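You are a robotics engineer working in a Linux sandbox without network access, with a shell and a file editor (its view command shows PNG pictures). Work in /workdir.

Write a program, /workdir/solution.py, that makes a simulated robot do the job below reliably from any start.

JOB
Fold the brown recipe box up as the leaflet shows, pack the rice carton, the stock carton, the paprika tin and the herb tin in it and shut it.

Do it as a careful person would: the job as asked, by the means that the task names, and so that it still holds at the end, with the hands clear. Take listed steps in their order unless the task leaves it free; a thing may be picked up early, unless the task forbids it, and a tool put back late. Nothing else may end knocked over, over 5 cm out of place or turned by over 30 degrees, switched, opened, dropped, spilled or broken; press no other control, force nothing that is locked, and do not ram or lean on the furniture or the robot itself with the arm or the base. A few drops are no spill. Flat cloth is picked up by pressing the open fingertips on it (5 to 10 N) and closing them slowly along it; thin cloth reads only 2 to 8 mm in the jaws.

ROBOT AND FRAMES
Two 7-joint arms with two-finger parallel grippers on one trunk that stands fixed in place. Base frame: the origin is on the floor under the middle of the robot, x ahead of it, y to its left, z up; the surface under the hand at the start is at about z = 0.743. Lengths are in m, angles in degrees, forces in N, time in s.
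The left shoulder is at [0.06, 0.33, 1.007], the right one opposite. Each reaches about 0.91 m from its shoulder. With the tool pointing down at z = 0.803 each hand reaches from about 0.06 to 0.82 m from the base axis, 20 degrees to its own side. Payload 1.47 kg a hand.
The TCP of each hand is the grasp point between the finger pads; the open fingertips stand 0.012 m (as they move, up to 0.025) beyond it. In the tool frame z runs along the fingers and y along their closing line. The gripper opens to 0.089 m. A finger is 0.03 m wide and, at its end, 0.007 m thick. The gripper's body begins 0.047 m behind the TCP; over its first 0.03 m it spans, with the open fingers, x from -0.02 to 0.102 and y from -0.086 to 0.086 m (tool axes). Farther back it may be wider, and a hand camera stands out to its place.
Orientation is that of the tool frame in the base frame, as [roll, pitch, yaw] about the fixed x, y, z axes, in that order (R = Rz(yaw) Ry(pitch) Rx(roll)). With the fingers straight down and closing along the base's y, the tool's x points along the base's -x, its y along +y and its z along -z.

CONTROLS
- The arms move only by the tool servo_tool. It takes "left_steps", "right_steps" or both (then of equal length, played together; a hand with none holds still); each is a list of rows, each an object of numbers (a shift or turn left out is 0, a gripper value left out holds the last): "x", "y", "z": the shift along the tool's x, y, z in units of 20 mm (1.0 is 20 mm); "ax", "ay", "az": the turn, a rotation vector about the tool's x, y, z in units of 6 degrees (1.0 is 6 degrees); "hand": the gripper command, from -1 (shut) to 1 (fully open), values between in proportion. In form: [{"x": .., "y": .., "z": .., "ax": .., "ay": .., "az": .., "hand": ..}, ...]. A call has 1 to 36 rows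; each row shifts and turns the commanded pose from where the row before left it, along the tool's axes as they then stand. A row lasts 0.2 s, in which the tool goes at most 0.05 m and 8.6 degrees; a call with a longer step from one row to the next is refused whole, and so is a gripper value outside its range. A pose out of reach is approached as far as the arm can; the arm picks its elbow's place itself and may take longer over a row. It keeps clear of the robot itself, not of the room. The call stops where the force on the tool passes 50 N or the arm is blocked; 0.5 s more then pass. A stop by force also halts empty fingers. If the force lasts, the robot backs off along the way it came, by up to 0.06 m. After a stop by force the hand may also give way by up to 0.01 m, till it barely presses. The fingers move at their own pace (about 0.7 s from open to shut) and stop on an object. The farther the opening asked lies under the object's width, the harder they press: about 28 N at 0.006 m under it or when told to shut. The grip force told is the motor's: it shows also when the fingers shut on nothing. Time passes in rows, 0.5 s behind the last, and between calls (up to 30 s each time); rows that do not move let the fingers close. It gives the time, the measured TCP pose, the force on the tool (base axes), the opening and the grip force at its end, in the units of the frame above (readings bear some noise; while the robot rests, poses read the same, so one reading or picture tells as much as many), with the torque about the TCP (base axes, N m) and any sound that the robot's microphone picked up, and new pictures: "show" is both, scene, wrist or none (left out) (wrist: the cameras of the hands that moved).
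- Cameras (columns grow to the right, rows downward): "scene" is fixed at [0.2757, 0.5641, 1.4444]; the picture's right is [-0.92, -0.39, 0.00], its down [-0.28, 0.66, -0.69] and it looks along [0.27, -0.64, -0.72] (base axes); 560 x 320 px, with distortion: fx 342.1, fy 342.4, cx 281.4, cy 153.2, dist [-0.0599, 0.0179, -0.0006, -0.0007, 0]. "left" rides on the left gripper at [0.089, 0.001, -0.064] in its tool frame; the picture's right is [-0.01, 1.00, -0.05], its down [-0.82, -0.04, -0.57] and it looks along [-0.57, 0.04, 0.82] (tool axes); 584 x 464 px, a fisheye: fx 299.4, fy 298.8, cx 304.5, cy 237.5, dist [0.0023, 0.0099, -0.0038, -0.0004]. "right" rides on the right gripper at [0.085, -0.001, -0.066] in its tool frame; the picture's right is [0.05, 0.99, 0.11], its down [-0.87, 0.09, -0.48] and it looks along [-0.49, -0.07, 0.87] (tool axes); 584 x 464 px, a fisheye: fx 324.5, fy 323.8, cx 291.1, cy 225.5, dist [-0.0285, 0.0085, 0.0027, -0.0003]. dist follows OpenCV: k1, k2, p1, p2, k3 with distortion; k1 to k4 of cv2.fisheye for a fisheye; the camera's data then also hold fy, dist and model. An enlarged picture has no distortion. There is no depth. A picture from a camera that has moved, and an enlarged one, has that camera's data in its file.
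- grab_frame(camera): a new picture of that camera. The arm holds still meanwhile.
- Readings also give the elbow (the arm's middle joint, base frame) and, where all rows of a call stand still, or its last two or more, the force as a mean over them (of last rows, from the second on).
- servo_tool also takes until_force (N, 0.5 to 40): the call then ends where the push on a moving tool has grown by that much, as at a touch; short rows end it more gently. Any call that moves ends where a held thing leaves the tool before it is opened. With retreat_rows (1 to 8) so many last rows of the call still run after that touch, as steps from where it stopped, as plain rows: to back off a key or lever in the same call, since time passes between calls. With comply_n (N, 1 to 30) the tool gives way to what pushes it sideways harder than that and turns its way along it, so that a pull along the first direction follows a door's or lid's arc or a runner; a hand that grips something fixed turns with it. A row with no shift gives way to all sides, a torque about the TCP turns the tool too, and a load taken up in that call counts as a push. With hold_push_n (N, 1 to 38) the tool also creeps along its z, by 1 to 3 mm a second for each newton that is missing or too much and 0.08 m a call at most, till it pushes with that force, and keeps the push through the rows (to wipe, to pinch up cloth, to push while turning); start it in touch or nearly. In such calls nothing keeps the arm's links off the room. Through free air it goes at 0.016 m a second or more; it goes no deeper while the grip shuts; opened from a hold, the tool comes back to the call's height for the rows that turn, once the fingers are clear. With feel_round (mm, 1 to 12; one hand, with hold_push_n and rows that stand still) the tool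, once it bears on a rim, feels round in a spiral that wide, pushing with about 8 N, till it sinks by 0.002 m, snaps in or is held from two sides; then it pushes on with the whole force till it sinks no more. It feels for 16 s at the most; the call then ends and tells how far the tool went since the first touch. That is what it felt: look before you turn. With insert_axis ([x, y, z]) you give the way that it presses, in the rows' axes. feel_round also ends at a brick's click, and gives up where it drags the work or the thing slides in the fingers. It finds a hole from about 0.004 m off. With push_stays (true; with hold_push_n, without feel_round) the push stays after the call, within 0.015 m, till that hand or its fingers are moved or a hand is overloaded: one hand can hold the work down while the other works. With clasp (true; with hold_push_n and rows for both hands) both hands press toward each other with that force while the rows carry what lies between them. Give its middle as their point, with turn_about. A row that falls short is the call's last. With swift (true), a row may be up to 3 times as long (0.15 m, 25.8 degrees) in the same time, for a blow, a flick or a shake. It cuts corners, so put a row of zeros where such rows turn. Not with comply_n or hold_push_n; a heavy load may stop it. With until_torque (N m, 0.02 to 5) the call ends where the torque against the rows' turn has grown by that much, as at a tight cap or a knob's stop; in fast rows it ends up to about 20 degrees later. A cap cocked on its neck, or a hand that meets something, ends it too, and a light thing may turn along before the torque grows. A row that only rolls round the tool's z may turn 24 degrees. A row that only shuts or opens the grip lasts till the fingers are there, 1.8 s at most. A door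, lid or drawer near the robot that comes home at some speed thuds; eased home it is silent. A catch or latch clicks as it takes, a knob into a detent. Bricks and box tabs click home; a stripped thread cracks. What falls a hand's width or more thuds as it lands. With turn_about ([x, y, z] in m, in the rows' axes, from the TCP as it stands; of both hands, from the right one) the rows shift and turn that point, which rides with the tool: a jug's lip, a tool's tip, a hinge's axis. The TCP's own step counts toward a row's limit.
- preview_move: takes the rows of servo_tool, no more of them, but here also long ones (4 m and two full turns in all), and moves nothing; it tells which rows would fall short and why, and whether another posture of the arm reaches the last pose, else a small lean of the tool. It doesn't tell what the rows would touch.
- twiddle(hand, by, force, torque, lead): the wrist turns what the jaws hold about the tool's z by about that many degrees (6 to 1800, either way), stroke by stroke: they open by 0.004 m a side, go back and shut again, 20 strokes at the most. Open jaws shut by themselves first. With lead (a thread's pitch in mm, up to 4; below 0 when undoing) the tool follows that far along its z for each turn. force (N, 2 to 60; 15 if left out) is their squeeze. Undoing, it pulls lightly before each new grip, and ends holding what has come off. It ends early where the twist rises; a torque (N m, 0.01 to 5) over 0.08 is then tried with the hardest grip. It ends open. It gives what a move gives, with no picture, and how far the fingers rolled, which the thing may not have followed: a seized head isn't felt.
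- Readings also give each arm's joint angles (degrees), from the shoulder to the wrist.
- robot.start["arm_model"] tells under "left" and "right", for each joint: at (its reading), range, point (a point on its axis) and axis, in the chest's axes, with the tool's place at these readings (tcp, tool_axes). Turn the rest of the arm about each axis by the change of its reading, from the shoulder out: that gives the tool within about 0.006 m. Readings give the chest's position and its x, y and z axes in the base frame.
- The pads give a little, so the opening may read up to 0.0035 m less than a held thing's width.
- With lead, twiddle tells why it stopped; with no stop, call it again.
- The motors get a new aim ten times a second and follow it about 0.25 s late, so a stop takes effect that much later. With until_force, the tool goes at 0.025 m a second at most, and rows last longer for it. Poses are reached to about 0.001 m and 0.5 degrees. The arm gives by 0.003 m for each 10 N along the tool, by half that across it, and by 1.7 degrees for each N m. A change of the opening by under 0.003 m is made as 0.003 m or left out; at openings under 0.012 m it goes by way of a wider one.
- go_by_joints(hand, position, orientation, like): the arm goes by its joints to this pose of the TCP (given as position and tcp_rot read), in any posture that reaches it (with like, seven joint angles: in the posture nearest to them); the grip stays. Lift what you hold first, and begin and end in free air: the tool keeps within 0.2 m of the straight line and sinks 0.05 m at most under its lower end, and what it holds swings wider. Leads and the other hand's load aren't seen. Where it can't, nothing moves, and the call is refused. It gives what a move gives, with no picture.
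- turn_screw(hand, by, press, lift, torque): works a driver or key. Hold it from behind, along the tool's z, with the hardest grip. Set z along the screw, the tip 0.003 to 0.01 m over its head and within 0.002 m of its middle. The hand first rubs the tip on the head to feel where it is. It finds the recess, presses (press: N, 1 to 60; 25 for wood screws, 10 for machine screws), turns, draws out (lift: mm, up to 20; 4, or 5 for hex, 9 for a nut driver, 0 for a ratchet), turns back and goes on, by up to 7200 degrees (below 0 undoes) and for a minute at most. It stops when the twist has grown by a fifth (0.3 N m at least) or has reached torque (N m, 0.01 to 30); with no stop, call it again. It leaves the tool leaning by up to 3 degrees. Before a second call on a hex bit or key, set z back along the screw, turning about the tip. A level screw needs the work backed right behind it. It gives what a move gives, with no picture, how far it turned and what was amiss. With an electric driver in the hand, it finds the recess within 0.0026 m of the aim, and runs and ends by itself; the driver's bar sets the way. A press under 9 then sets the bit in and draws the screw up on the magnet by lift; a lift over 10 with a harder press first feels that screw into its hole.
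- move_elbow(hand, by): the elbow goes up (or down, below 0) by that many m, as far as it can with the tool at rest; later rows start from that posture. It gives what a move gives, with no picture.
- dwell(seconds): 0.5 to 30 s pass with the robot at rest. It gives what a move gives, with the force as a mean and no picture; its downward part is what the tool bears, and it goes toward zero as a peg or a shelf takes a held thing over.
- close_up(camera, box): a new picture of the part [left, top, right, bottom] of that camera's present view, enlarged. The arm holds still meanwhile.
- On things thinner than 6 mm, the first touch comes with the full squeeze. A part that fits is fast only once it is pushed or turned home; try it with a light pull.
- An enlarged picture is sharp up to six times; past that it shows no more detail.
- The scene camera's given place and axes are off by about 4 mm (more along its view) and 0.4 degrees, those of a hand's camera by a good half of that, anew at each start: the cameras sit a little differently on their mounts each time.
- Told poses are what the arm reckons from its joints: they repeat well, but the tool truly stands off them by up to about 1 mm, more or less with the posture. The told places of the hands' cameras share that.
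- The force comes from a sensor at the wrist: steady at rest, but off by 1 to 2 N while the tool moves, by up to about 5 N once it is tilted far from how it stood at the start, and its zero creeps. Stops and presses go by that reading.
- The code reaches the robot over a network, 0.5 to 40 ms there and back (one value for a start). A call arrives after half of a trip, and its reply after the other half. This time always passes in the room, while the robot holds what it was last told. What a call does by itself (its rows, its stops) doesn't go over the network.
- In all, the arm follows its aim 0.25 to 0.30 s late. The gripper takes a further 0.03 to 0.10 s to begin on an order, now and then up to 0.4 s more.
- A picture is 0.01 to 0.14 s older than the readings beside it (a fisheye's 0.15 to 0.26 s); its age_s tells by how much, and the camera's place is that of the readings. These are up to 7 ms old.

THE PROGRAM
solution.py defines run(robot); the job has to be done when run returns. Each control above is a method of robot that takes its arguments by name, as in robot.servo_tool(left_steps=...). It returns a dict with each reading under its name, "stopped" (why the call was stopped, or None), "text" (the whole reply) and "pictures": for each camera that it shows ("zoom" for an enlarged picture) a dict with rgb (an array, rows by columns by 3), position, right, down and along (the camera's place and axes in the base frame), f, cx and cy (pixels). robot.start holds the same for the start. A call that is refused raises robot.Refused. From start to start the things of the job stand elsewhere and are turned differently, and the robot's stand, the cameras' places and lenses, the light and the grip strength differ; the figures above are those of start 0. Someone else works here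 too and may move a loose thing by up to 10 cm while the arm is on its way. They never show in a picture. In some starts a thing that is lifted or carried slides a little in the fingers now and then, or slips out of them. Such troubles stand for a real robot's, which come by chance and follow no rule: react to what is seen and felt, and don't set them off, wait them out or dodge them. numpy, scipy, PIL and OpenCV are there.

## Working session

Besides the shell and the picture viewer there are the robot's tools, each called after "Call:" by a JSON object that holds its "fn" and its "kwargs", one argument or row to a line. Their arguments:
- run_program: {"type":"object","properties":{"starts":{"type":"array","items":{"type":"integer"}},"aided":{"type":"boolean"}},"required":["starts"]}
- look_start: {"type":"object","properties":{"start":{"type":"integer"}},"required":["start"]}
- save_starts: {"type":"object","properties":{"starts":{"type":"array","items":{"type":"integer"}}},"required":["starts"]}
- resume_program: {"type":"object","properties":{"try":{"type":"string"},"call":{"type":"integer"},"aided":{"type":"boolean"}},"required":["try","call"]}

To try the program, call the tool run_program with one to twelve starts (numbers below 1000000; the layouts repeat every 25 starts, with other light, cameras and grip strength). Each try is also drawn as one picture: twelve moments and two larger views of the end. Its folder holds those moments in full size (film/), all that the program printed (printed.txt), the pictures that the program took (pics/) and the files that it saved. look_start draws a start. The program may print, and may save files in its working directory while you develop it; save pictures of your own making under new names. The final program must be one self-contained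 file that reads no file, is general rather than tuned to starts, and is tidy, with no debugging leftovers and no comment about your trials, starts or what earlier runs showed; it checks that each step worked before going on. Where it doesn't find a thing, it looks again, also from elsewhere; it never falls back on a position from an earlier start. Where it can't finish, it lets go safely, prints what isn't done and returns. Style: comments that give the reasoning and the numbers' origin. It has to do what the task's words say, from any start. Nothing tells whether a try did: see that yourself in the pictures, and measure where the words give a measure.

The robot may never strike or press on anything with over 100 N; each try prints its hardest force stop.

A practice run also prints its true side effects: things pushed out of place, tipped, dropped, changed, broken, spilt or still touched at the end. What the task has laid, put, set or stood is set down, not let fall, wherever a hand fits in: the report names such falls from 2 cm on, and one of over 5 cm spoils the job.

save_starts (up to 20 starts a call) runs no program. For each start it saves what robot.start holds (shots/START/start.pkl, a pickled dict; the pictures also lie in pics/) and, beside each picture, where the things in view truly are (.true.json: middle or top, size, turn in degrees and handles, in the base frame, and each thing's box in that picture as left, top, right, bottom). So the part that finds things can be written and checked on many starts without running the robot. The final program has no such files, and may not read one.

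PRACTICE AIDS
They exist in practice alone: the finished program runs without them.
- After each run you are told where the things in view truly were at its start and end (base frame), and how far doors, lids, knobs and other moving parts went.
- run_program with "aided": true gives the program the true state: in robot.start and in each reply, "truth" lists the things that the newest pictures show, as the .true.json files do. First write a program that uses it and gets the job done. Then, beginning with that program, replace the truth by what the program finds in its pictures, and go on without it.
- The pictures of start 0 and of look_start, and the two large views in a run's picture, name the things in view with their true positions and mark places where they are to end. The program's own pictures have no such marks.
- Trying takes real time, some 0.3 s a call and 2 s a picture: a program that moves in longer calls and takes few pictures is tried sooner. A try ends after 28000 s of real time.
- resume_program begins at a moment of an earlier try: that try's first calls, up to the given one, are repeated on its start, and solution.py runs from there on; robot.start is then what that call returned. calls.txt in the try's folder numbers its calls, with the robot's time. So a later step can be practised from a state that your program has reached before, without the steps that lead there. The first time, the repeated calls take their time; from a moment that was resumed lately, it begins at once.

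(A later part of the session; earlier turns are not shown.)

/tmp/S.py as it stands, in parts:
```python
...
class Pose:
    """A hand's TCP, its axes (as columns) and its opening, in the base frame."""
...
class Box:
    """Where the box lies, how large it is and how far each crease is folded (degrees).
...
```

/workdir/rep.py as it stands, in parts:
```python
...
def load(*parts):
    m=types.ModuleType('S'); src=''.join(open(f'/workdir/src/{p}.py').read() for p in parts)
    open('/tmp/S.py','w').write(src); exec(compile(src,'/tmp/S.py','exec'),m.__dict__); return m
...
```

Call:
{"fn": "run_program", "kwargs": {
  "starts": [0,8,12,16,21,24],
  "aided": true
}}

```text
start 0: the program ran to its end; ended at 483 s after 244 calls; force stops 0; side effects: none; picture: runs/046_start0/film.png
truly, at the start (base frame, m): brown recipe box middle [0.5, -0.021, 0.745], turned -118.0 degrees; rice carton middle [0.494, 0.267, 0.759], turned -88.0 degrees; brown recipe box inside top [0.504, -0.023, 0.746], turned -118.0 degrees; stock carton middle [0.667, 0.204, 0.756], turned 137.0 degrees; paprika tin middle [0.413, -0.347, 0.759], turned -99.0 degrees; herb tin middle [0.656, -0.356, 0.759], turned -96.0 degrees; brown recipe box left front ear middle [0.477, 0.14, 0.745], turned to -0.0 degrees (shut 90.0, open 0.0); brown recipe box right inner wall middle [0.405, -0.204, 0.745], turned to 0.0 degrees (shut 90.0, open 0.0); brown recipe box right wall top middle [0.421, -0.174, 0.745], turned to 0.0 degrees (shut 90.0, open 0.0); brown recipe box right outer wall middle [0.437, -0.143, 0.745], turned to 0.0 degrees (shut 90.0, open 0.0); brown recipe box front wall middle [0.415, 0.024, 0.745], turned to 0.0 degrees (shut 90.0, open 0.0); brown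 recipe box right back ear middle [0.524, -0.182, 0.745], turned to 0.0 degrees (shut 90.0, open 0.0); brown recipe box left outer wall middle [0.564, 0.1, 0.745], turned to 0.0 degrees (shut 90.0, open 0.0); brown recipe box left wall top middle [0.58, 0.131, 0.745], turned to 0.0 degrees (shut 90.0, open 0.0); brown recipe box right front ear middle [0.354, -0.094, 0.745], turned to -0.0 degrees (shut 90.0, open 0.0); brown recipe box left inner wall middle [0.596, 0.162, 0.745], turned to 0.0 degrees (shut 90.0, open 0.0)
truly, at the end (base frame, m): brown recipe box middle [0.477, -0.047, 0.745], turned -93.0 degrees; rice carton middle [0.711, 0.136, 0.759], turned 131.0 degrees; brown recipe box inside top [0.481, -0.047, 0.746], turned -93.0 degrees; stock carton middle [0.671, 0.219, 0.756], turned 131.0 degrees; paprika tin middle [0.411, -0.394, 0.759], turned -117.0 degrees; herb tin middle [0.656, -0.356, 0.759], turned -96.0 degrees; brown recipe box right wall top middle [0.472, -0.149, 0.808], turned to 91.9 degrees (shut 90.0, open 0.0); brown recipe box left wall top middle [0.483, 0.056, 0.807], turned to 93.1 degrees (shut 90.0, open 0.0); brown recipe box right lid wing middle [0.535, -0.167, 0.873], turned to 9.8 degrees (shut 90.0, open 0.0); brown recipe box left lid wing middle [0.551, 0.067, 0.873], turned to 0.0 degrees (shut 90.0, open 0.0); brown recipe box right outer wall middle [0.472, -0.152, 0.776], turned to 89.6 degrees (shut 90.0, open 0.0); brown recipe box left outer wall middle [0.483, 0.059, 0.776], turned to 89.6 degrees (shut 90.0, open 0.0); brown recipe box right inner wall middle [0.472, -0.145, 0.776], turned to 87.5 degrees (shut 90.0, open 0.0); brown recipe box left inner wall middle [0.483, 0.052, 0.776], turned to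 86.2 degrees (shut 90.0, open 0.0); brown recipe box tuck flap middle [0.547, -0.05, 0.963], turned to -0.5 degrees (shut 90.0, open 0.0); brown recipe box front wall middle [0.411, -0.043, 0.776], turned to 89.2 degrees (shut 90.0, open 0.0)
truly, parts that move: brown recipe box left front ear turns from 90 (shut) to 0 (open) degrees: -0 at the start, -0 to 165.1 on the way, 89.6 at the end; brown recipe box right inner wall turns from 90 (shut) to 0 (open) degrees: 0 at the start, 0 to 109.4 on the way, 87.5 at the end; brown recipe box right wall top turns from 90 (shut) to 0 (open) degrees: 0 at the start, 0 to 99 on the way, 91.9 at the end; brown recipe box right outer wall turns from 90 (shut) to 0 (open) degrees: 0 at the start, 0 to 90.4 on the way, 89.6 at the end; brown recipe box front wall turns from 90 (shut) to 0 (open) degrees: 0 at the start, -4.4 to 127.1 on the way, 89.2 at the end; brown recipe box right back ear turns from 90 (shut) to 0 (open) degrees: 0 at the start, -0.1 to 145.4 on the way, 90 at the end; brown recipe box left outer wall turns from 90 (shut) to 0 (open) degrees: 0 at the start, 0 to 90.4 on the way, 89.6 at the end; brown recipe box left wall top turns from 90 (shut) to 0 (open) degrees: 0 at the start, 0 to 98.1 on the way, 93.1 at the end
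The box is folded, packed and shut.

start 8: the program ran to its end; ended at 462 s after 238 calls; force stops 0; side effects: none; picture: runs/046_start8/film.png
truly, at the start (base frame, m): brown recipe box middle [0.587, -0.031, 0.745], turned -58.0 degrees; rice carton middle [0.538, -0.268, 0.757], turned 98.0 degrees; brown recipe box inside top [0.591, -0.029, 0.746], turned -58.0 degrees; stock carton middle [0.568, 0.329, 0.756], turned 96.0 degrees; paprika tin middle [0.77, -0.277, 0.759], turned -96.0 degrees; herb tin middle [0.721, 0.26, 0.759], turned -110.0 degrees; brown recipe box right front ear middle [0.579, -0.195, 0.745], turned to -0.0 degrees (shut 90.0, open 0.0); brown recipe box right outer wall middle [0.66, -0.147, 0.745], turned to 0.0 degrees (shut 90.0, open 0.0); brown recipe box right wall top middle [0.677, -0.174, 0.745], turned to 0.0 degrees (shut 90.0, open 0.0); brown recipe box right inner wall middle [0.694, -0.201, 0.745], turned to 0.0 degrees (shut 90.0, open 0.0); brown recipe box front wall middle [0.507, -0.082, 0.745], turned to 0.0 degrees (shut 90.0, open 0.0); brown recipe box left inner wall middle [0.481, 0.138, 0.745], turned to 0.0 degrees (shut 90.0, open 0.0); brown recipe box left wall top middle [0.498, 0.111, 0.745], turned to 0.0 degrees (shut 90.0, open 0.0); brown recipe box right back ear middle [0.738, -0.095, 0.745], turned to 0.0 degrees (shut 90.0, open 0.0); brown recipe box left outer wall middle [0.515, 0.084, 0.745], turned to 0.0 degrees (shut 90.0, open 0.0); brown recipe box left front ear middle [0.436, 0.032, 0.745], turned to -0.0 degrees (shut 90.0, open 0.0)
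truly, at the end (base frame, m): brown recipe box middle [0.52, 0.025, 0.745], turned -91.0 degrees; rice carton middle [0.56, -0.309, 0.757], turned 87.0 degrees; brown recipe box inside top [0.524, 0.024, 0.746], turned -91.0 degrees; stock carton middle [0.578, 0.343, 0.756], turned 42.0 degrees; paprika tin middle [0.77, -0.277, 0.759], turned -96.0 degrees; herb tin middle [0.721, 0.26, 0.759], turned -110.0 degrees; brown recipe box right wall top middle [0.517, -0.08, 0.803], turned to 80.2 degrees (shut 90.0, open 0.0); brown recipe box left wall top middle [0.522, 0.129, 0.802], turned to 93.6 degrees (shut 90.0, open 0.0); brown recipe box right lid wing middle [0.569, -0.072, 0.87], turned to 93.6 degrees (shut 90.0, open 0.0); brown recipe box right inner wall middle [0.517, -0.076, 0.775], turned to 99.0 degrees (shut 90.0, open 0.0); brown recipe box right outer wall middle [0.517, -0.083, 0.774], turned to 89.6 degrees (shut 90.0, open 0.0); brown recipe box left lid wing middle [0.595, 0.14, 0.869], turned to 0.0 degrees (shut 90.0, open 0.0); brown recipe box left inner wall middle [0.522, 0.125, 0.774], turned to 85.7 degrees (shut 90.0, open 0.0); brown recipe box left outer wall middle [0.523, 0.132, 0.774], turned to 89.5 degrees (shut 90.0, open 0.0); brown recipe box right front ear middle [0.48, -0.079, 0.773], turned to 89.6 degrees (shut 90.0, open 0.0); brown recipe box left front ear middle [0.485, 0.13, 0.773], turned to 89.6 degrees (shut 90.0, open 0.0)
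truly, parts that move: brown recipe box right front ear turns from 90 (shut) to 0 (open) degrees: -0 at the start, -0 to 166.7 on the way, 89.6 at the end; brown recipe box right outer wall turns from 90 (shut) to 0 (open) degrees: 0 at the start, 0 to 90.4 on the way, 89.6 at the end; brown recipe box right wall top turns from 90 (shut) to 0 (open) degrees: 0 at the start, 0 to 98.5 on the way, 80.2 at the end; brown recipe box right inner wall turns from 90 (shut) to 0 (open) degrees: 0 at the start, 0 to 108.8 on the way, 99 at the end; brown recipe box front wall turns from 90 (shut) to 0 (open) degrees: 0 at the start, -3.8 to 123.3 on the way, 83.9 at the end; brown recipe box left inner wall turns from 90 (shut) to 0 (open) degrees: 0 at the start, 0 to 108.8 on the way, 85.7 at the end; brown recipe box left wall top turns from 90 (shut) to 0 (open) degrees: 0 at the start, 0 to 98.9 on the way, 93.6 at the end; brown recipe box right back ear turns from 90 (shut) to 0 (open) degrees: 0 at the start, -0.2 to 145.8 on the way, 89.6 at the end
Stopped: the tabs of the right side wall are not in their slots. Not done: rolling the side walls in.

start 12: the program ran to its end; ended at 183 s after 111 calls; force stops 0; side effects: none; picture: runs/046_start12/film.png
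truly, at the start (base frame, m): brown recipe box middle [0.565, 0.113, 0.739], turned 179.0 degrees; rice carton middle [0.49, 0.329, 0.753], turned -106.0 degrees; brown recipe box inside top [0.565, 0.109, 0.741], turned 179.0 degrees; stock carton middle [0.689, -0.267, 0.752], turned -142.0 degrees; paprika tin middle [0.432, -0.278, 0.752], turned -108.0 degrees; herb tin middle [0.66, 0.269, 0.752], turned -114.0 degrees; brown recipe box right front ear middle [0.428, 0.216, 0.739], turned to -0.0 degrees (shut 90.0, open 0.0); brown recipe box front wall middle [0.566, 0.215, 0.739], turned to 0.0 degrees (shut 90.0, open 0.0); brown recipe box right outer wall middle [0.427, 0.116, 0.739], turned to -0.0 degrees (shut 90.0, open 0.0); brown recipe box right wall top middle [0.395, 0.116, 0.739], turned to 0.0 degrees (shut 90.0, open 0.0); brown recipe box right inner wall middle [0.364, 0.117, 0.739], turned to -0.0 degrees (shut 90.0, open 0.0); brown recipe box right lid wing middle [0.443, -0.088, 0.739], turned to 0.0 degrees (shut 90.0, open 0.0); brown recipe box right back ear middle [0.425, 0.015, 0.739], turned to 0.0 degrees (shut 90.0, open 0.0); brown recipe box tuck flap middle [0.559, -0.185, 0.739], turned to 0.0 degrees (shut 90.0, open 0.0); brown recipe box lid middle [0.561, -0.089, 0.739], turned to 0.0 degrees (shut 90.0, open 0.0); brown recipe box back wall middle [0.563, 0.011, 0.739], turned to -0.0 degrees (shut 90.0, open 0.0)
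truly, at the end (base frame, m): brown recipe box middle [0.565, 0.113, 0.739], turned 179.0 degrees; rice carton middle [0.732, 0.309, 0.753], turned -141.0 degrees; brown recipe box inside top [0.565, 0.109, 0.741], turned 179.0 degrees; stock carton middle [0.689, -0.267, 0.752], turned -142.0 degrees; paprika tin middle [0.432, -0.278, 0.752], turned -108.0 degrees; herb tin middle [0.66, 0.269, 0.752], turned -114.0 degrees; brown recipe box right wall top middle [0.396, 0.116, 0.739], turned to -0.0 degrees (shut 90.0, open 0.0); brown recipe box right front ear middle [0.429, 0.216, 0.739], turned to 0.0 degrees (shut 90.0, open 0.0); brown recipe box right outer wall middle [0.427, 0.115, 0.739], turned to 0.0 degrees (shut 90.0, open 0.0); brown recipe box right inner wall middle [0.364, 0.117, 0.739], turned to -0.0 degrees (shut 90.0, open 0.0); brown recipe box right lid wing middle [0.443, -0.088, 0.739], turned to 0.0 degrees (shut 90.0, open 0.0); brown recipe box tuck flap middle [0.56, -0.185, 0.739], turned to 0.0 degrees (shut 90.0, open 0.0); brown recipe box right back ear middle [0.425, 0.015, 0.739], turned to 0.0 degrees (shut 90.0, open 0.0); brown recipe box lid middle [0.561, -0.089, 0.739], turned to -0.0 degrees (shut 90.0, open 0.0); brown recipe box front wall middle [0.567, 0.215, 0.739], turned to 0.0 degrees (shut 90.0, open 0.0); brown recipe box back wall middle [0.563, 0.011, 0.739], turned to -0.0 degrees (shut 90.0, open 0.0)
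truly, parts that move: brown recipe box right front ear turns from 90 (shut) to 0 (open) degrees: -0 at the start, -0 to -0 on the way, 0 at the end; brown recipe box front wall turns from 90 (shut) to 0 (open) degrees: 0 at the start, 0 to 0 on the way, 0 at the end; brown recipe box right outer wall turns from 90 (shut) to 0 (open) degrees: -0 at the start, -0 to -0 on the way, 0 at the end; brown recipe box right wall top turns from 90 (shut) to 0 (open) degrees: 0 at the start, 0 to 0 on the way, -0 at the end; brown recipe box right inner wall turns from 90 (shut) to 0 (open) degrees: -0 at the start, -0 to -0 on the way, -0 at the end; brown recipe box right lid wing turns from 90 (shut) to 0 (open) degrees: 0 at the start, 0 to 0 on the way, 0 at the end; brown recipe box right back ear turns from 90 (shut) to 0 (open) degrees: 0 at the start, 0 to 0 on the way, 0 at the end; brown recipe box tuck flap turns from 90 (shut) to 0 (open) degrees: 0 at the start, 0 to 0 on the way, 0 at the end
Stopped: the paprika tin could not be moved aside. Not done: laying the flat box out, raising the front and back walls, folding the ears in, rolling the side walls in.

start 16: the program ran to its end; ended at 465 s after 235 calls; force stops 0; side effects: none; picture: runs/046_start16/film.png
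truly, at the start (base frame, m): brown recipe box middle [0.437, 0.144, 0.735], turned -84.0 degrees; rice carton middle [0.381, 0.431, 0.748], turned -116.0 degrees; brown recipe box inside top [0.441, 0.145, 0.736], turned -84.0 degrees; stock carton middle [0.629, 0.39, 0.745], turned 0.0 degrees; paprika tin middle [0.628, -0.096, 0.747], turned -134.0 degrees; herb tin middle [0.479, -0.181, 0.747], turned -118.0 degrees; brown recipe box left wall top middle [0.418, 0.311, 0.735], turned to 0.0 degrees (shut 90.0, open 0.0); brown recipe box left inner wall middle [0.415, 0.344, 0.735], turned to 0.0 degrees (shut 90.0, open 0.0); brown recipe box left outer wall middle [0.422, 0.278, 0.735], turned to 0.0 degrees (shut 90.0, open 0.0); brown recipe box right inner wall middle [0.458, -0.055, 0.735], turned to 0.0 degrees (shut 90.0, open 0.0); brown recipe box left back ear middle [0.523, 0.289, 0.735], turned to 0.0 degrees (shut 90.0, open 0.0); brown recipe box right wall top middle [0.455, -0.023, 0.735], turned to 0.0 degrees (shut 90.0, open 0.0); brown recipe box left front ear middle [0.321, 0.266, 0.735], turned to -0.0 degrees (shut 90.0, open 0.0); brown recipe box right outer wall middle [0.451, 0.01, 0.735], turned to 0.0 degrees (shut 90.0, open 0.0); brown recipe box right back ear middle [0.553, 0.022, 0.735], turned to 0.0 degrees (shut 90.0, open 0.0); brown recipe box right front ear middle [0.35, 0.0, 0.735], turned to -0.0 degrees (shut 90.0, open 0.0)
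truly, at the end (base frame, m): brown recipe box middle [0.483, 0.048, 0.735], turned -85.0 degrees; rice carton middle [0.381, 0.431, 0.748], turned -116.0 degrees; brown recipe box inside top [0.488, 0.048, 0.736], turned -85.0 degrees; stock carton middle [0.629, 0.39, 0.745], turned 0.0 degrees; paprika tin middle [0.685, -0.139, 0.747], turned -146.0 degrees; herb tin middle [0.697, -0.193, 0.747], turned -129.0 degrees; brown recipe box right wall top middle [0.492, -0.053, 0.794], turned to 92.8 degrees (shut 90.0, open 0.0); brown recipe box left wall top middle [0.474, 0.149, 0.794], turned to 92.8 degrees (shut 90.0, open 0.0); brown recipe box left lid wing middle [0.545, 0.169, 0.868], turned to 9.8 degrees (shut 90.0, open 0.0); brown recipe box right lid wing middle [0.569, -0.061, 0.868], turned to 0.0 degrees (shut 90.0, open 0.0); brown recipe box right outer wall middle [0.492, -0.057, 0.765], turned to 89.5 degrees (shut 90.0, open 0.0); brown recipe box right inner wall middle [0.491, -0.05, 0.765], turned to 86.5 degrees (shut 90.0, open 0.0); brown recipe box left outer wall middle [0.474, 0.152, 0.765], turned to 89.5 degrees (shut 90.0, open 0.0); brown recipe box left inner wall middle [0.475, 0.145, 0.765], turned to 86.6 degrees (shut 90.0, open 0.0); brown recipe box front wall middle [0.41, 0.042, 0.764], turned to 89.2 degrees (shut 90.0, open 0.0); brown recipe box tuck flap middle [0.561, 0.055, 0.964], turned to -0.0 degrees (shut 90.0, open 0.0)
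truly, parts that move: brown recipe box left wall top turns from 90 (shut) to 0 (open) degrees: 0 at the start, 0 to 98.5 on the way, 92.8 at the end; brown recipe box left inner wall turns from 90 (shut) to 0 (open) degrees: 0 at the start, 0 to 109.3 on the way, 86.6 at the end; brown recipe box left outer wall turns from 90 (shut) to 0 (open) degrees: 0 at the start, -0.1 to 90.4 on the way, 89.5 at the end; brown recipe box right inner wall turns from 90 (shut) to 0 (open) degrees: 0 at the start, 0 to 109.1 on the way, 86.5 at the end; brown recipe box left back ear turns from 90 (shut) to 0 (open) degrees: 0 at the start, -0.1 to 148 on the way, 89.6 at the end; brown recipe box right wall top turns from 90 (shut) to 0 (open) degrees: 0 at the start, 0 to 98.4 on the way, 92.8 at the end; brown recipe box left front ear turns from 90 (shut) to 0 (open) degrees: -0 at the start, -0 to 163.6 on the way, 89.6 at the end; brown recipe box right outer wall turns from 90 (shut) to 0 (open) degrees: 0 at the start, 0 to 90.4 on the way, 89.5 at the end
The box is folded, packed and shut.

start 21: the program ran to its end; ended at 483 s after 258 calls; force stops 0; side effects: none; picture: runs/046_start21/film.png
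truly, at the start (base frame, m): brown recipe box middle [0.581, -0.066, 0.742], turned 43.0 degrees; rice carton middle [0.513, 0.318, 0.756], turned -69.0 degrees; brown recipe box inside top [0.578, -0.062, 0.744], turned 43.0 degrees; stock carton middle [0.528, -0.298, 0.754], turned -74.0 degrees; paprika tin middle [0.724, -0.253, 0.756], turned -69.0 degrees; herb tin middle [0.746, 0.292, 0.756], turned -127.0 degrees; brown recipe box tuck flap middle [0.378, 0.153, 0.742], turned to 0.0 degrees (shut 90.0, open 0.0); brown recipe box lid middle [0.444, 0.082, 0.742], turned to 0.0 degrees (shut 90.0, open 0.0); brown recipe box right lid wing middle [0.527, 0.162, 0.742], turned to 0.0 degrees (shut 90.0, open 0.0); brown recipe box back wall middle [0.512, 0.009, 0.742], turned to -0.0 degrees (shut 90.0, open 0.0); brown recipe box left lid wing middle [0.358, 0.004, 0.742], turned to 0.0 degrees (shut 90.0, open 0.0); brown recipe box left wall top middle [0.458, -0.18, 0.742], turned to 0.0 degrees (shut 90.0, open 0.0); brown recipe box left inner wall middle [0.435, -0.202, 0.742], turned to 0.0 degrees (shut 90.0, open 0.0); brown recipe box left outer wall middle [0.482, -0.158, 0.742], turned to 0.0 degrees (shut 90.0, open 0.0); brown recipe box right back ear middle [0.611, 0.099, 0.742], turned to 0.0 degrees (shut 90.0, open 0.0); brown recipe box left back ear middle [0.415, -0.084, 0.742], turned to 0.0 degrees (shut 90.0, open 0.0)
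truly, at the end (base frame, m): brown recipe box middle [0.486, 0.023, 0.742], turned -89.0 degrees; rice carton middle [0.552, 0.363, 0.756], turned 91.0 degrees; brown recipe box inside top [0.49, 0.023, 0.744], turned -89.0 degrees; stock carton middle [0.528, -0.298, 0.754], turned -74.0 degrees; paprika tin middle [0.724, -0.253, 0.756], turned -69.0 degrees; herb tin middle [0.746, 0.292, 0.756], turned -127.0 degrees; brown recipe box right wall top middle [0.488, -0.079, 0.801], turned to 92.9 degrees (shut 90.0, open 0.0); brown recipe box left wall top middle [0.484, 0.125, 0.801], turned to 92.7 degrees (shut 90.0, open 0.0); brown recipe box left lid wing middle [0.553, 0.14, 0.874], turned to 10.9 degrees (shut 90.0, open 0.0); brown recipe box right lid wing middle [0.562, -0.091, 0.874], turned to 0.1 degrees (shut 90.0, open 0.0); brown recipe box right outer wall middle [0.488, -0.083, 0.772], turned to 89.5 degrees (shut 90.0, open 0.0); brown recipe box right inner wall middle [0.488, -0.075, 0.772], turned to 86.4 degrees (shut 90.0, open 0.0); brown recipe box left outer wall middle [0.484, 0.128, 0.772], turned to 89.5 degrees (shut 90.0, open 0.0); brown recipe box left inner wall middle [0.484, 0.121, 0.772], turned to 86.6 degrees (shut 90.0, open 0.0); brown recipe box front wall middle [0.413, 0.022, 0.772], turned to 89.2 degrees (shut 90.0, open 0.0); brown recipe box tuck flap middle [0.561, 0.024, 0.969], turned to 0.0 degrees (shut 90.0, open 0.0)
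truly, parts that move: brown recipe box tuck flap turns from 90 (shut) to 0 (open) degrees: 0 at the start, 0 to 0 on the way, 0 at the end; brown recipe box lid turns from 90 (shut) to 0 (open) degrees: 0 at the start, 0 to 8.1 on the way, 0.1 at the end; brown recipe box right lid wing turns from 90 (shut) to 0 (open) degrees: 0 at the start, 0 to 0.1 on the way, 0.1 at the end; brown recipe box back wall turns from 90 (shut) to 0 (open) degrees: -0 at the start, -0.9 to 133.1 on the way, 86.8 at the end; brown recipe box left lid wing turns from 90 (shut) to 0 (open) degrees: 0 at the start, 0 to 28 on the way, 10.9 at the end; brown recipe box left wall top turns from 90 (shut) to 0 (open) degrees: 0 at the start, 0 to 97.8 on the way, 92.7 at the end; brown recipe box left inner wall turns from 90 (shut) to 0 (open) degrees: 0 at the start, 0 to 109 on the way, 86.6 at the end; brown recipe box left outer wall turns from 90 (shut) to 0 (open) degrees: 0 at the start, -0.1 to 90.5 on the way, 89.5 at the end
The box is folded, packed and shut.

start 24: the program ran to its end; ended at 375 s after 167 calls; force stops 0; side effects: gift box left front ear is still touched; gift box left back ear is still touched; picture: runs/046_start24/film.png
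truly, at the start (base frame, m): brown recipe box middle [0.54, -0.01, 0.74], turned -92.0 degrees; rice carton middle [0.478, 0.331, 0.754], turned -102.0 degrees; brown recipe box inside top [0.544, -0.01, 0.742], turned -92.0 degrees; stock carton middle [0.523, -0.268, 0.751], turned -84.0 degrees; paprika tin middle [0.677, 0.293, 0.753], turned -62.0 degrees; herb tin middle [0.773, -0.233, 0.753], turned -84.0 degrees; brown recipe box right front ear middle [0.437, -0.138, 0.74], turned to -0.0 degrees (shut 90.0, open 0.0); brown recipe box right outer wall middle [0.536, -0.146, 0.74], turned to 0.0 degrees (shut 90.0, open 0.0); brown recipe box right wall top middle [0.534, -0.181, 0.74], turned to 0.0 degrees (shut 90.0, open 0.0); brown recipe box front wall middle [0.44, -0.006, 0.74], turned to 0.0 degrees (shut 90.0, open 0.0); brown recipe box right inner wall middle [0.533, -0.215, 0.74], turned to 0.0 degrees (shut 90.0, open 0.0); brown recipe box right back ear middle [0.634, -0.144, 0.74], turned to 0.0 degrees (shut 90.0, open 0.0); brown recipe box left front ear middle [0.445, 0.125, 0.74], turned to -0.0 degrees (shut 90.0, open 0.0); brown recipe box back wall middle [0.64, -0.013, 0.74], turned to -0.0 degrees (shut 90.0, open 0.0); brown recipe box left inner wall middle [0.546, 0.196, 0.74], turned to 0.0 degrees (shut 90.0, open 0.0); brown recipe box left wall top middle [0.545, 0.161, 0.74], turned to 0.0 degrees (shut 90.0, open 0.0)
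truly, at the end (base frame, m): brown recipe box middle [0.49, 0.014, 0.74], turned -85.0 degrees; rice carton middle [0.546, 0.361, 0.754], turned -86.0 degrees; brown recipe box inside top [0.495, 0.014, 0.742], turned -85.0 degrees; stock carton middle [0.553, -0.308, 0.751], turned -41.0 degrees; paprika tin middle [0.677, 0.293, 0.753], turned -62.0 degrees; herb tin middle [0.773, -0.233, 0.753], turned -84.0 degrees; brown recipe box left back ear middle [0.52, 0.118, 0.772], turned to 89.5 degrees (shut 90.0, open 0.0); brown recipe box left front ear middle [0.444, 0.111, 0.77], turned to 89.5 degrees (shut 90.0, open 0.0); brown recipe box left outer wall middle [0.478, 0.149, 0.741], turned to 0.7 degrees (shut 90.0, open 0.0); brown recipe box left wall top middle [0.475, 0.184, 0.741], turned to 0.0 degrees (shut 90.0, open 0.0); brown recipe box right front ear middle [0.462, -0.09, 0.77], turned to 89.1 degrees (shut 90.0, open 0.0); brown recipe box right back ear middle [0.539, -0.085, 0.772], turned to 85.4 degrees (shut 90.0, open 0.0); brown recipe box right lid wing middle [0.577, -0.095, 0.872], turned to 0.0 degrees (shut 90.0, open 0.0); brown recipe box lid middle [0.566, 0.021, 0.87], turned to -0.2 degrees (shut 90.0, open 0.0); brown recipe box left inner wall middle [0.472, 0.219, 0.742], turned to 0.0 degrees (shut 90.0, open 0.0); brown recipe box front wall middle [0.423, 0.008, 0.772], turned to 90.4 degrees (shut 90.0, open 0.0)
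truly, parts that move: brown recipe box right front ear turns from 90 (shut) to 0 (open) degrees: -0 at the start, -0 to 163.9 on the way, 89.1 at the end; brown recipe box right outer wall turns from 90 (shut) to 0 (open) degrees: 0 at the start, -3.8 to 0.9 on the way, 0.3 at the end; brown recipe box right wall top turns from 90 (shut) to 0 (open) degrees: 0 at the start, -1.3 to 0.3 on the way, -0.3 at the end; brown recipe box front wall turns from 90 (shut) to 0 (open) degrees: 0 at the start, -4.7 to 127.8 on the way, 90.4 at the end; brown recipe box right inner wall turns from 90 (shut) to 0 (open) degrees: 0 at the start, -1 to 0.3 on the way, -0.4 at the end; brown recipe box right back ear turns from 90 (shut) to 0 (open) degrees: 0 at the start, -0.1 to 144.4 on the way, 85.4 at the end; brown recipe box left front ear turns from 90 (shut) to 0 (open) degrees: -0 at the start, -0 to 165.4 on the way, 89.5 at the end; brown recipe box back wall turns from 90 (shut) to 0 (open) degrees: -0 at the start, -0.9 to 133.5 on the way, 86.6 at the end
Stopped: the right side flap did not come up. Not done: rolling the side walls in.
```

```bash
cd /workdir && cat > lg.sh <<'E'
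#!/bin/bash
# lg.sh run [from [to]] : compact dev log
sed -e 's/array(//g; s/\])/]/g; s/np.float64//g; s/  */ /g; s/\[ /[/g; s/ \]/]/g' runs/$1/dev.txt | awk -v a=${2:-0} -v b=${3:-9999} '{n=substr($1,2)+0; if(n>=a&&n<=b)print}' | cut -c1-${W:-230}
E
chmod +x lg.sh; ./lg.sh 046_start24
```

```text
[14 21s] fit 8 0.93 at [538.8 -9.4] -1.7 err ([-1.2, 0.6], 0.3, 0) 
[17 31s] fit 8 0.93 at [538.8 -9.4] -1.7 err None 
[17 31s] item rice carton ([477.5, 330.8], [97.8, 49.1, 33.7]) err ([-0.5, -0.2], 0, [0.8, 0.1, 2.7])
[17 31s] item stock carton ([523.6, -267.7], [64.3, 34.9, 27.]) err ([0.6, 0.3], 0, [-1.7, -2.1, 2.])
[17 31s] item paprika tin ([676.2, 292.9], [51.1, 51.1, 29.]) err ([-0.8, -0.1], 0, [0.1, 0.1, 1.])
[17 31s] item herb tin ([772.4, -232.6], [51. , 51. , 28.7]) err ([-0.6, 0.4], 0, [0. , 0. , 0.7])
[17 31s] > lay_out
[17 31s] > set_aside rice carton
[17 31s] > pick rice carton
[19 40s] item rice carton ([478.1, 330.], [97.1, 49.1, 32.9]) err ([0.1, -1.], 0, [0.1, 0.1, 1.9])
[22 45s] > carry
[26 51s] > set_aside stock carton
[26 51s] > pick stock carton
[28 57s] item stock carton ([525.3, -268.1], [65.2, 36.5, 27.6]) err ([2.3, -0.1], 1, [-0.8, -0.5, 2.6])
[31 62s] > carry
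[38 73s] fit 2 0.95 at [539.3 -8.6] -1.7 err ([-0.7, 0.4], 0.3, 0) 
[38 73s] > slide
[49 85s] fit 2 0.89 at [492.7 16.5] 4.4 err ([-1.3, 0.5], 0.4, 0) 
[49 85s] > slide
[60 96s] fit 2 0.89 at [489.2 19.] 3.6 err ([-0.8, 1.], -0.4, 0) 
[60 96s] > raise_walls
[60 96s] > raise_back_wall left
[79 155s] fit 2 0.83 at [485.5 16.1] 2.6 err ([-0.5, 0.1], -0.4, 0) llw=9
[79 155s] > raise_front_wall 0.003
[94 201s] fit 2 0.87 at [489.6 15.] 3.5 err ([-0.4, 1.], -0.5, 0) front=76(+1) llw=9
[94 201s] > fold_ears
[94 201s] > hold_front_wall left
[101 210s] fit 1 0.88 at [488.3 18.1] 3.4 err ([0.3, 0.1], -0.6, 0) back=71(+2) front=90(-0)
[101 210s] > fold_ear right front 162 1
[105 223s] > fold_ear right back 148 15
[122 262s] fit 2 0.84 at [487.1 18.7] 3.5 err ([0.1, 0.7], -0.5, 0) front=76(+1) llw=9 rbe=86(+1) rfe=89(-2)
[122 262s] > hold_front_wall right
[130 271s] fit 1 0.76 at [488. 19.2] 3.4 err ([-1. , 1.2], -0.6, 0) back=67(+1) front=90(+0) rbe=86(+1) rfe=89(-2)
[130 271s] > fold_ear left front 162 1
[134 284s] > fold_ear left back 148 15
[145 317s] fit 2 0.86 at [488.3 18.2] 3.6 err ([0.3, 0.2], -0.4, 0) front=76(+1) lbe=87(+0) lfe=90(-3) llw=9 rbe=86(+2) rfe=89(-2)
[145 317s] > fold_sides
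[145 317s] > nudge_back_wall left
[154 341s] fit 2 0.86 at [487.5 18.] 5.0 err ([-0.5, 1.], -0.0, 0) front=76(+1) lbe=87(+0) lfe=90(-3) llw=9 rbe=85(+2) rfe=89(-2)
[154 341s] > clamp_ears left
[160 356s] fit 1 0.70 at [489.1 17.] 4.8 err ([0.1, -0.], -0.2, 0) back=88(-4) front=90(-4) lbe=90(-3) lfe=90(-3) llw=9 rfe=89(-2)
[160 356s] > stand_side_up right
[165 372s] > roll_side_in right
[167 375s] end {'left back ear': 90, 'left front ear': 90, 'left outer': 1, 'left top': 0, 'right front ear': 89, 'right back ear': 85, 'right lid wing': 0, 'lid': 0, 'left inner': 0, 'front': 90}
```

```bash
cd /workdir && cat > lp.py <<'E'
"""lp.py run a b [hands]: tips in the box frame (u right, v back, up), opening, force"""
import pickle,sys,glob,rep,numpy as np
S=rep.load('a_base','b_box'); np.set_printoptions(precision=1,suppress=True,linewidth=250)
def log(run):
    f=open(f'/workdir/runs/{run}/log.pkl','rb'); L=[]
    while 1:
        try: L.append(pickle.load(f))
        except EOFError: return L
def box(run,n):
    k=max(k for k in (int(x.split('_')[-1][:-4]) for x in glob.glob(f'/workdir/runs/{run}/state_*')) if k<=n)
    b=pickle.load(open(f'/workdir/runs/{run}/state_{k}.pkl','rb'))[0]['box']; return S.Box(b['origin'],b['heading'],b['size'],b['folds'])
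if __name__=='__main__':
    run,a,b=sys.argv[1],int(sys.argv[2]),int(sys.argv[3]); H=[h for h in S.HANDS if len(sys.argv)<5 or h[0] in sys.argv[4]]; B=box(run,b); print(np.array(B.size)*1000,B.origin*1000,round(B.heading,1))
    c=lambda v,f='%.0f':' '.join(f%x for x in v)
    for n,k,kw,r in log(run):
        if a<=n<=b and 'left_position' in r:
            s=f"{n} {r['time_s']:.0f}s {len(kw.get('left_steps',()))}r"
            for h in H:
                p=S.Pose(r[h+'_position'],S.Rotation.from_euler('xyz',r[h+'_tcp_rot'],degrees=True).as_matrix(),r[h+'_width'])
                s+=f" |{h[0].upper()} {c((p.tip-B.origin)@B.axes*1000,'%.1f')} w{p.opening*1000:.1f} g{r[h+'_grasp_force']:.0f} F {c(np.array(r[h+'_force'])@B.axes,'%.1f')}"
                if len(sys.argv)>4 and 'j' in sys.argv[4]: s+=' J '+c(r[h+'_joint angles'])
            print(s,r.get('heard',''),(r['stopped'] or '')[:40])
E
python lp.py 046_start24 154 167; grep -n "stand_side\|roll_side\|seat\|clamp" runs/046_start{0,8}/dev.txt; ls runs/046_start24/film
```

```text
[209.4 136.8  63.3] [489.1  17.  739.1] 4.8
155 349s 36r |L -101.6 -2.4 106.3 w36.0 g0 F -0.1 0.1 0.5 |R 118.5 -93.5 169.7 w0.0 g18 F 0.2 -0.2 -0.1  
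156 351s 9r |L -101.1 -0.0 16.9 w36.0 g0 F 0.1 0.1 0.1 |R 118.6 -93.6 169.7 w0.0 g19 F 0.2 -0.2 -0.1  
157 352s 1r |L -101.1 -0.1 16.6 w2.7 g21 F -0.1 0.0 0.0 |R 118.6 -93.5 169.7 w0.0 g19 F 0.2 -0.2 -0.1  
158 354s 7r |L -100.4 1.3 2.5 w3.2 g21 F -0.5 -0.9 8.1 |R 118.6 -93.7 169.7 w0.0 g19 F 0.3 -0.2 -0.1  
159 356s 3r |L -100.4 1.3 2.4 w3.2 g21 F -0.3 -0.6 8.0 |R 120.1 -90.9 170.0 w0.0 g19 F 0.1 -0.1 0.2  
161 363s 32r |L -100.4 1.3 2.4 w3.2 g21 F 0.0 -0.8 8.1 |R 259.7 -45.0 36.1 w0.0 g19 F -0.1 -0.2 -0.3  
162 365s 6r |L -99.8 3.2 27.6 w3.2 g22 F -0.3 0.6 1.0 |R 260.1 -44.9 36.3 w0.0 g19 F -0.0 -0.1 -0.3  
163 366s 2r |L -99.6 2.5 27.5 w3.2 g22 F -0.9 -0.3 3.6 |R 225.3 -44.7 16.1 w0.0 g19 F -0.0 -0.3 0.0  
164 367s 5r |L -98.1 4.2 11.6 w3.2 g21 F 0.5 -0.5 8.8 |R 225.3 -44.9 16.2 w0.0 g19 F -0.0 -0.2 -0.2  
165 372s 21r |L -98.1 4.3 11.2 w3.2 g21 F 0.8 -0.6 8.4 |R 118.8 0.5 101.3 w0.0 g19 F -0.2 -0.2 0.1  
166 375s 10r |L -98.2 4.3 11.1 w3.2 g21 F 0.8 -0.3 7.6 |R 63.9 1.0 76.5 w0.0 g19 F 0.2 -0.1 0.1  
runs/046_start0/dev.txt:50:[175 373s] > clamp_ears left
runs/046_start0/dev.txt:52:[181 388s] > stand_side_up right
runs/046_start0/dev.txt:53:[189 407s] > roll_side_in right
runs/046_start0/dev.txt:56:[204 427s] > stand_side_up left
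runs/046_start0/dev.txt:57:[210 441s] > roll_side_in left
runs/046_start0/dev.txt:58:[226 461s] > seat_tabs left
runs/046_start0/dev.txt:60:[234 469s] > seat_tabs right
runs/046_start8/dev.txt:40:[154 341s] > clamp_ears left
runs/046_start8/dev.txt:43:[160 356s] > stand_side_up right
runs/046_start8/dev.txt:44:[168 375s] > roll_side_in right
runs/046_start8/dev.txt:46:[191 402s] > stand_side_up left
runs/046_start8/dev.txt:47:[198 418s] > roll_side_in left
runs/046_start8/dev.txt:49:[218 443s] > seat_tabs left
runs/046_start8/dev.txt:52:[229 453s] > seat_tabs right
00_0s.png
01_21s.png
02_57s.png
03_73s.png
04_88s.png
05_107s.png
06_141s.png
07_178s.png
08_216s.png
09_262s.png
10_340s.png
11_375s.png
```

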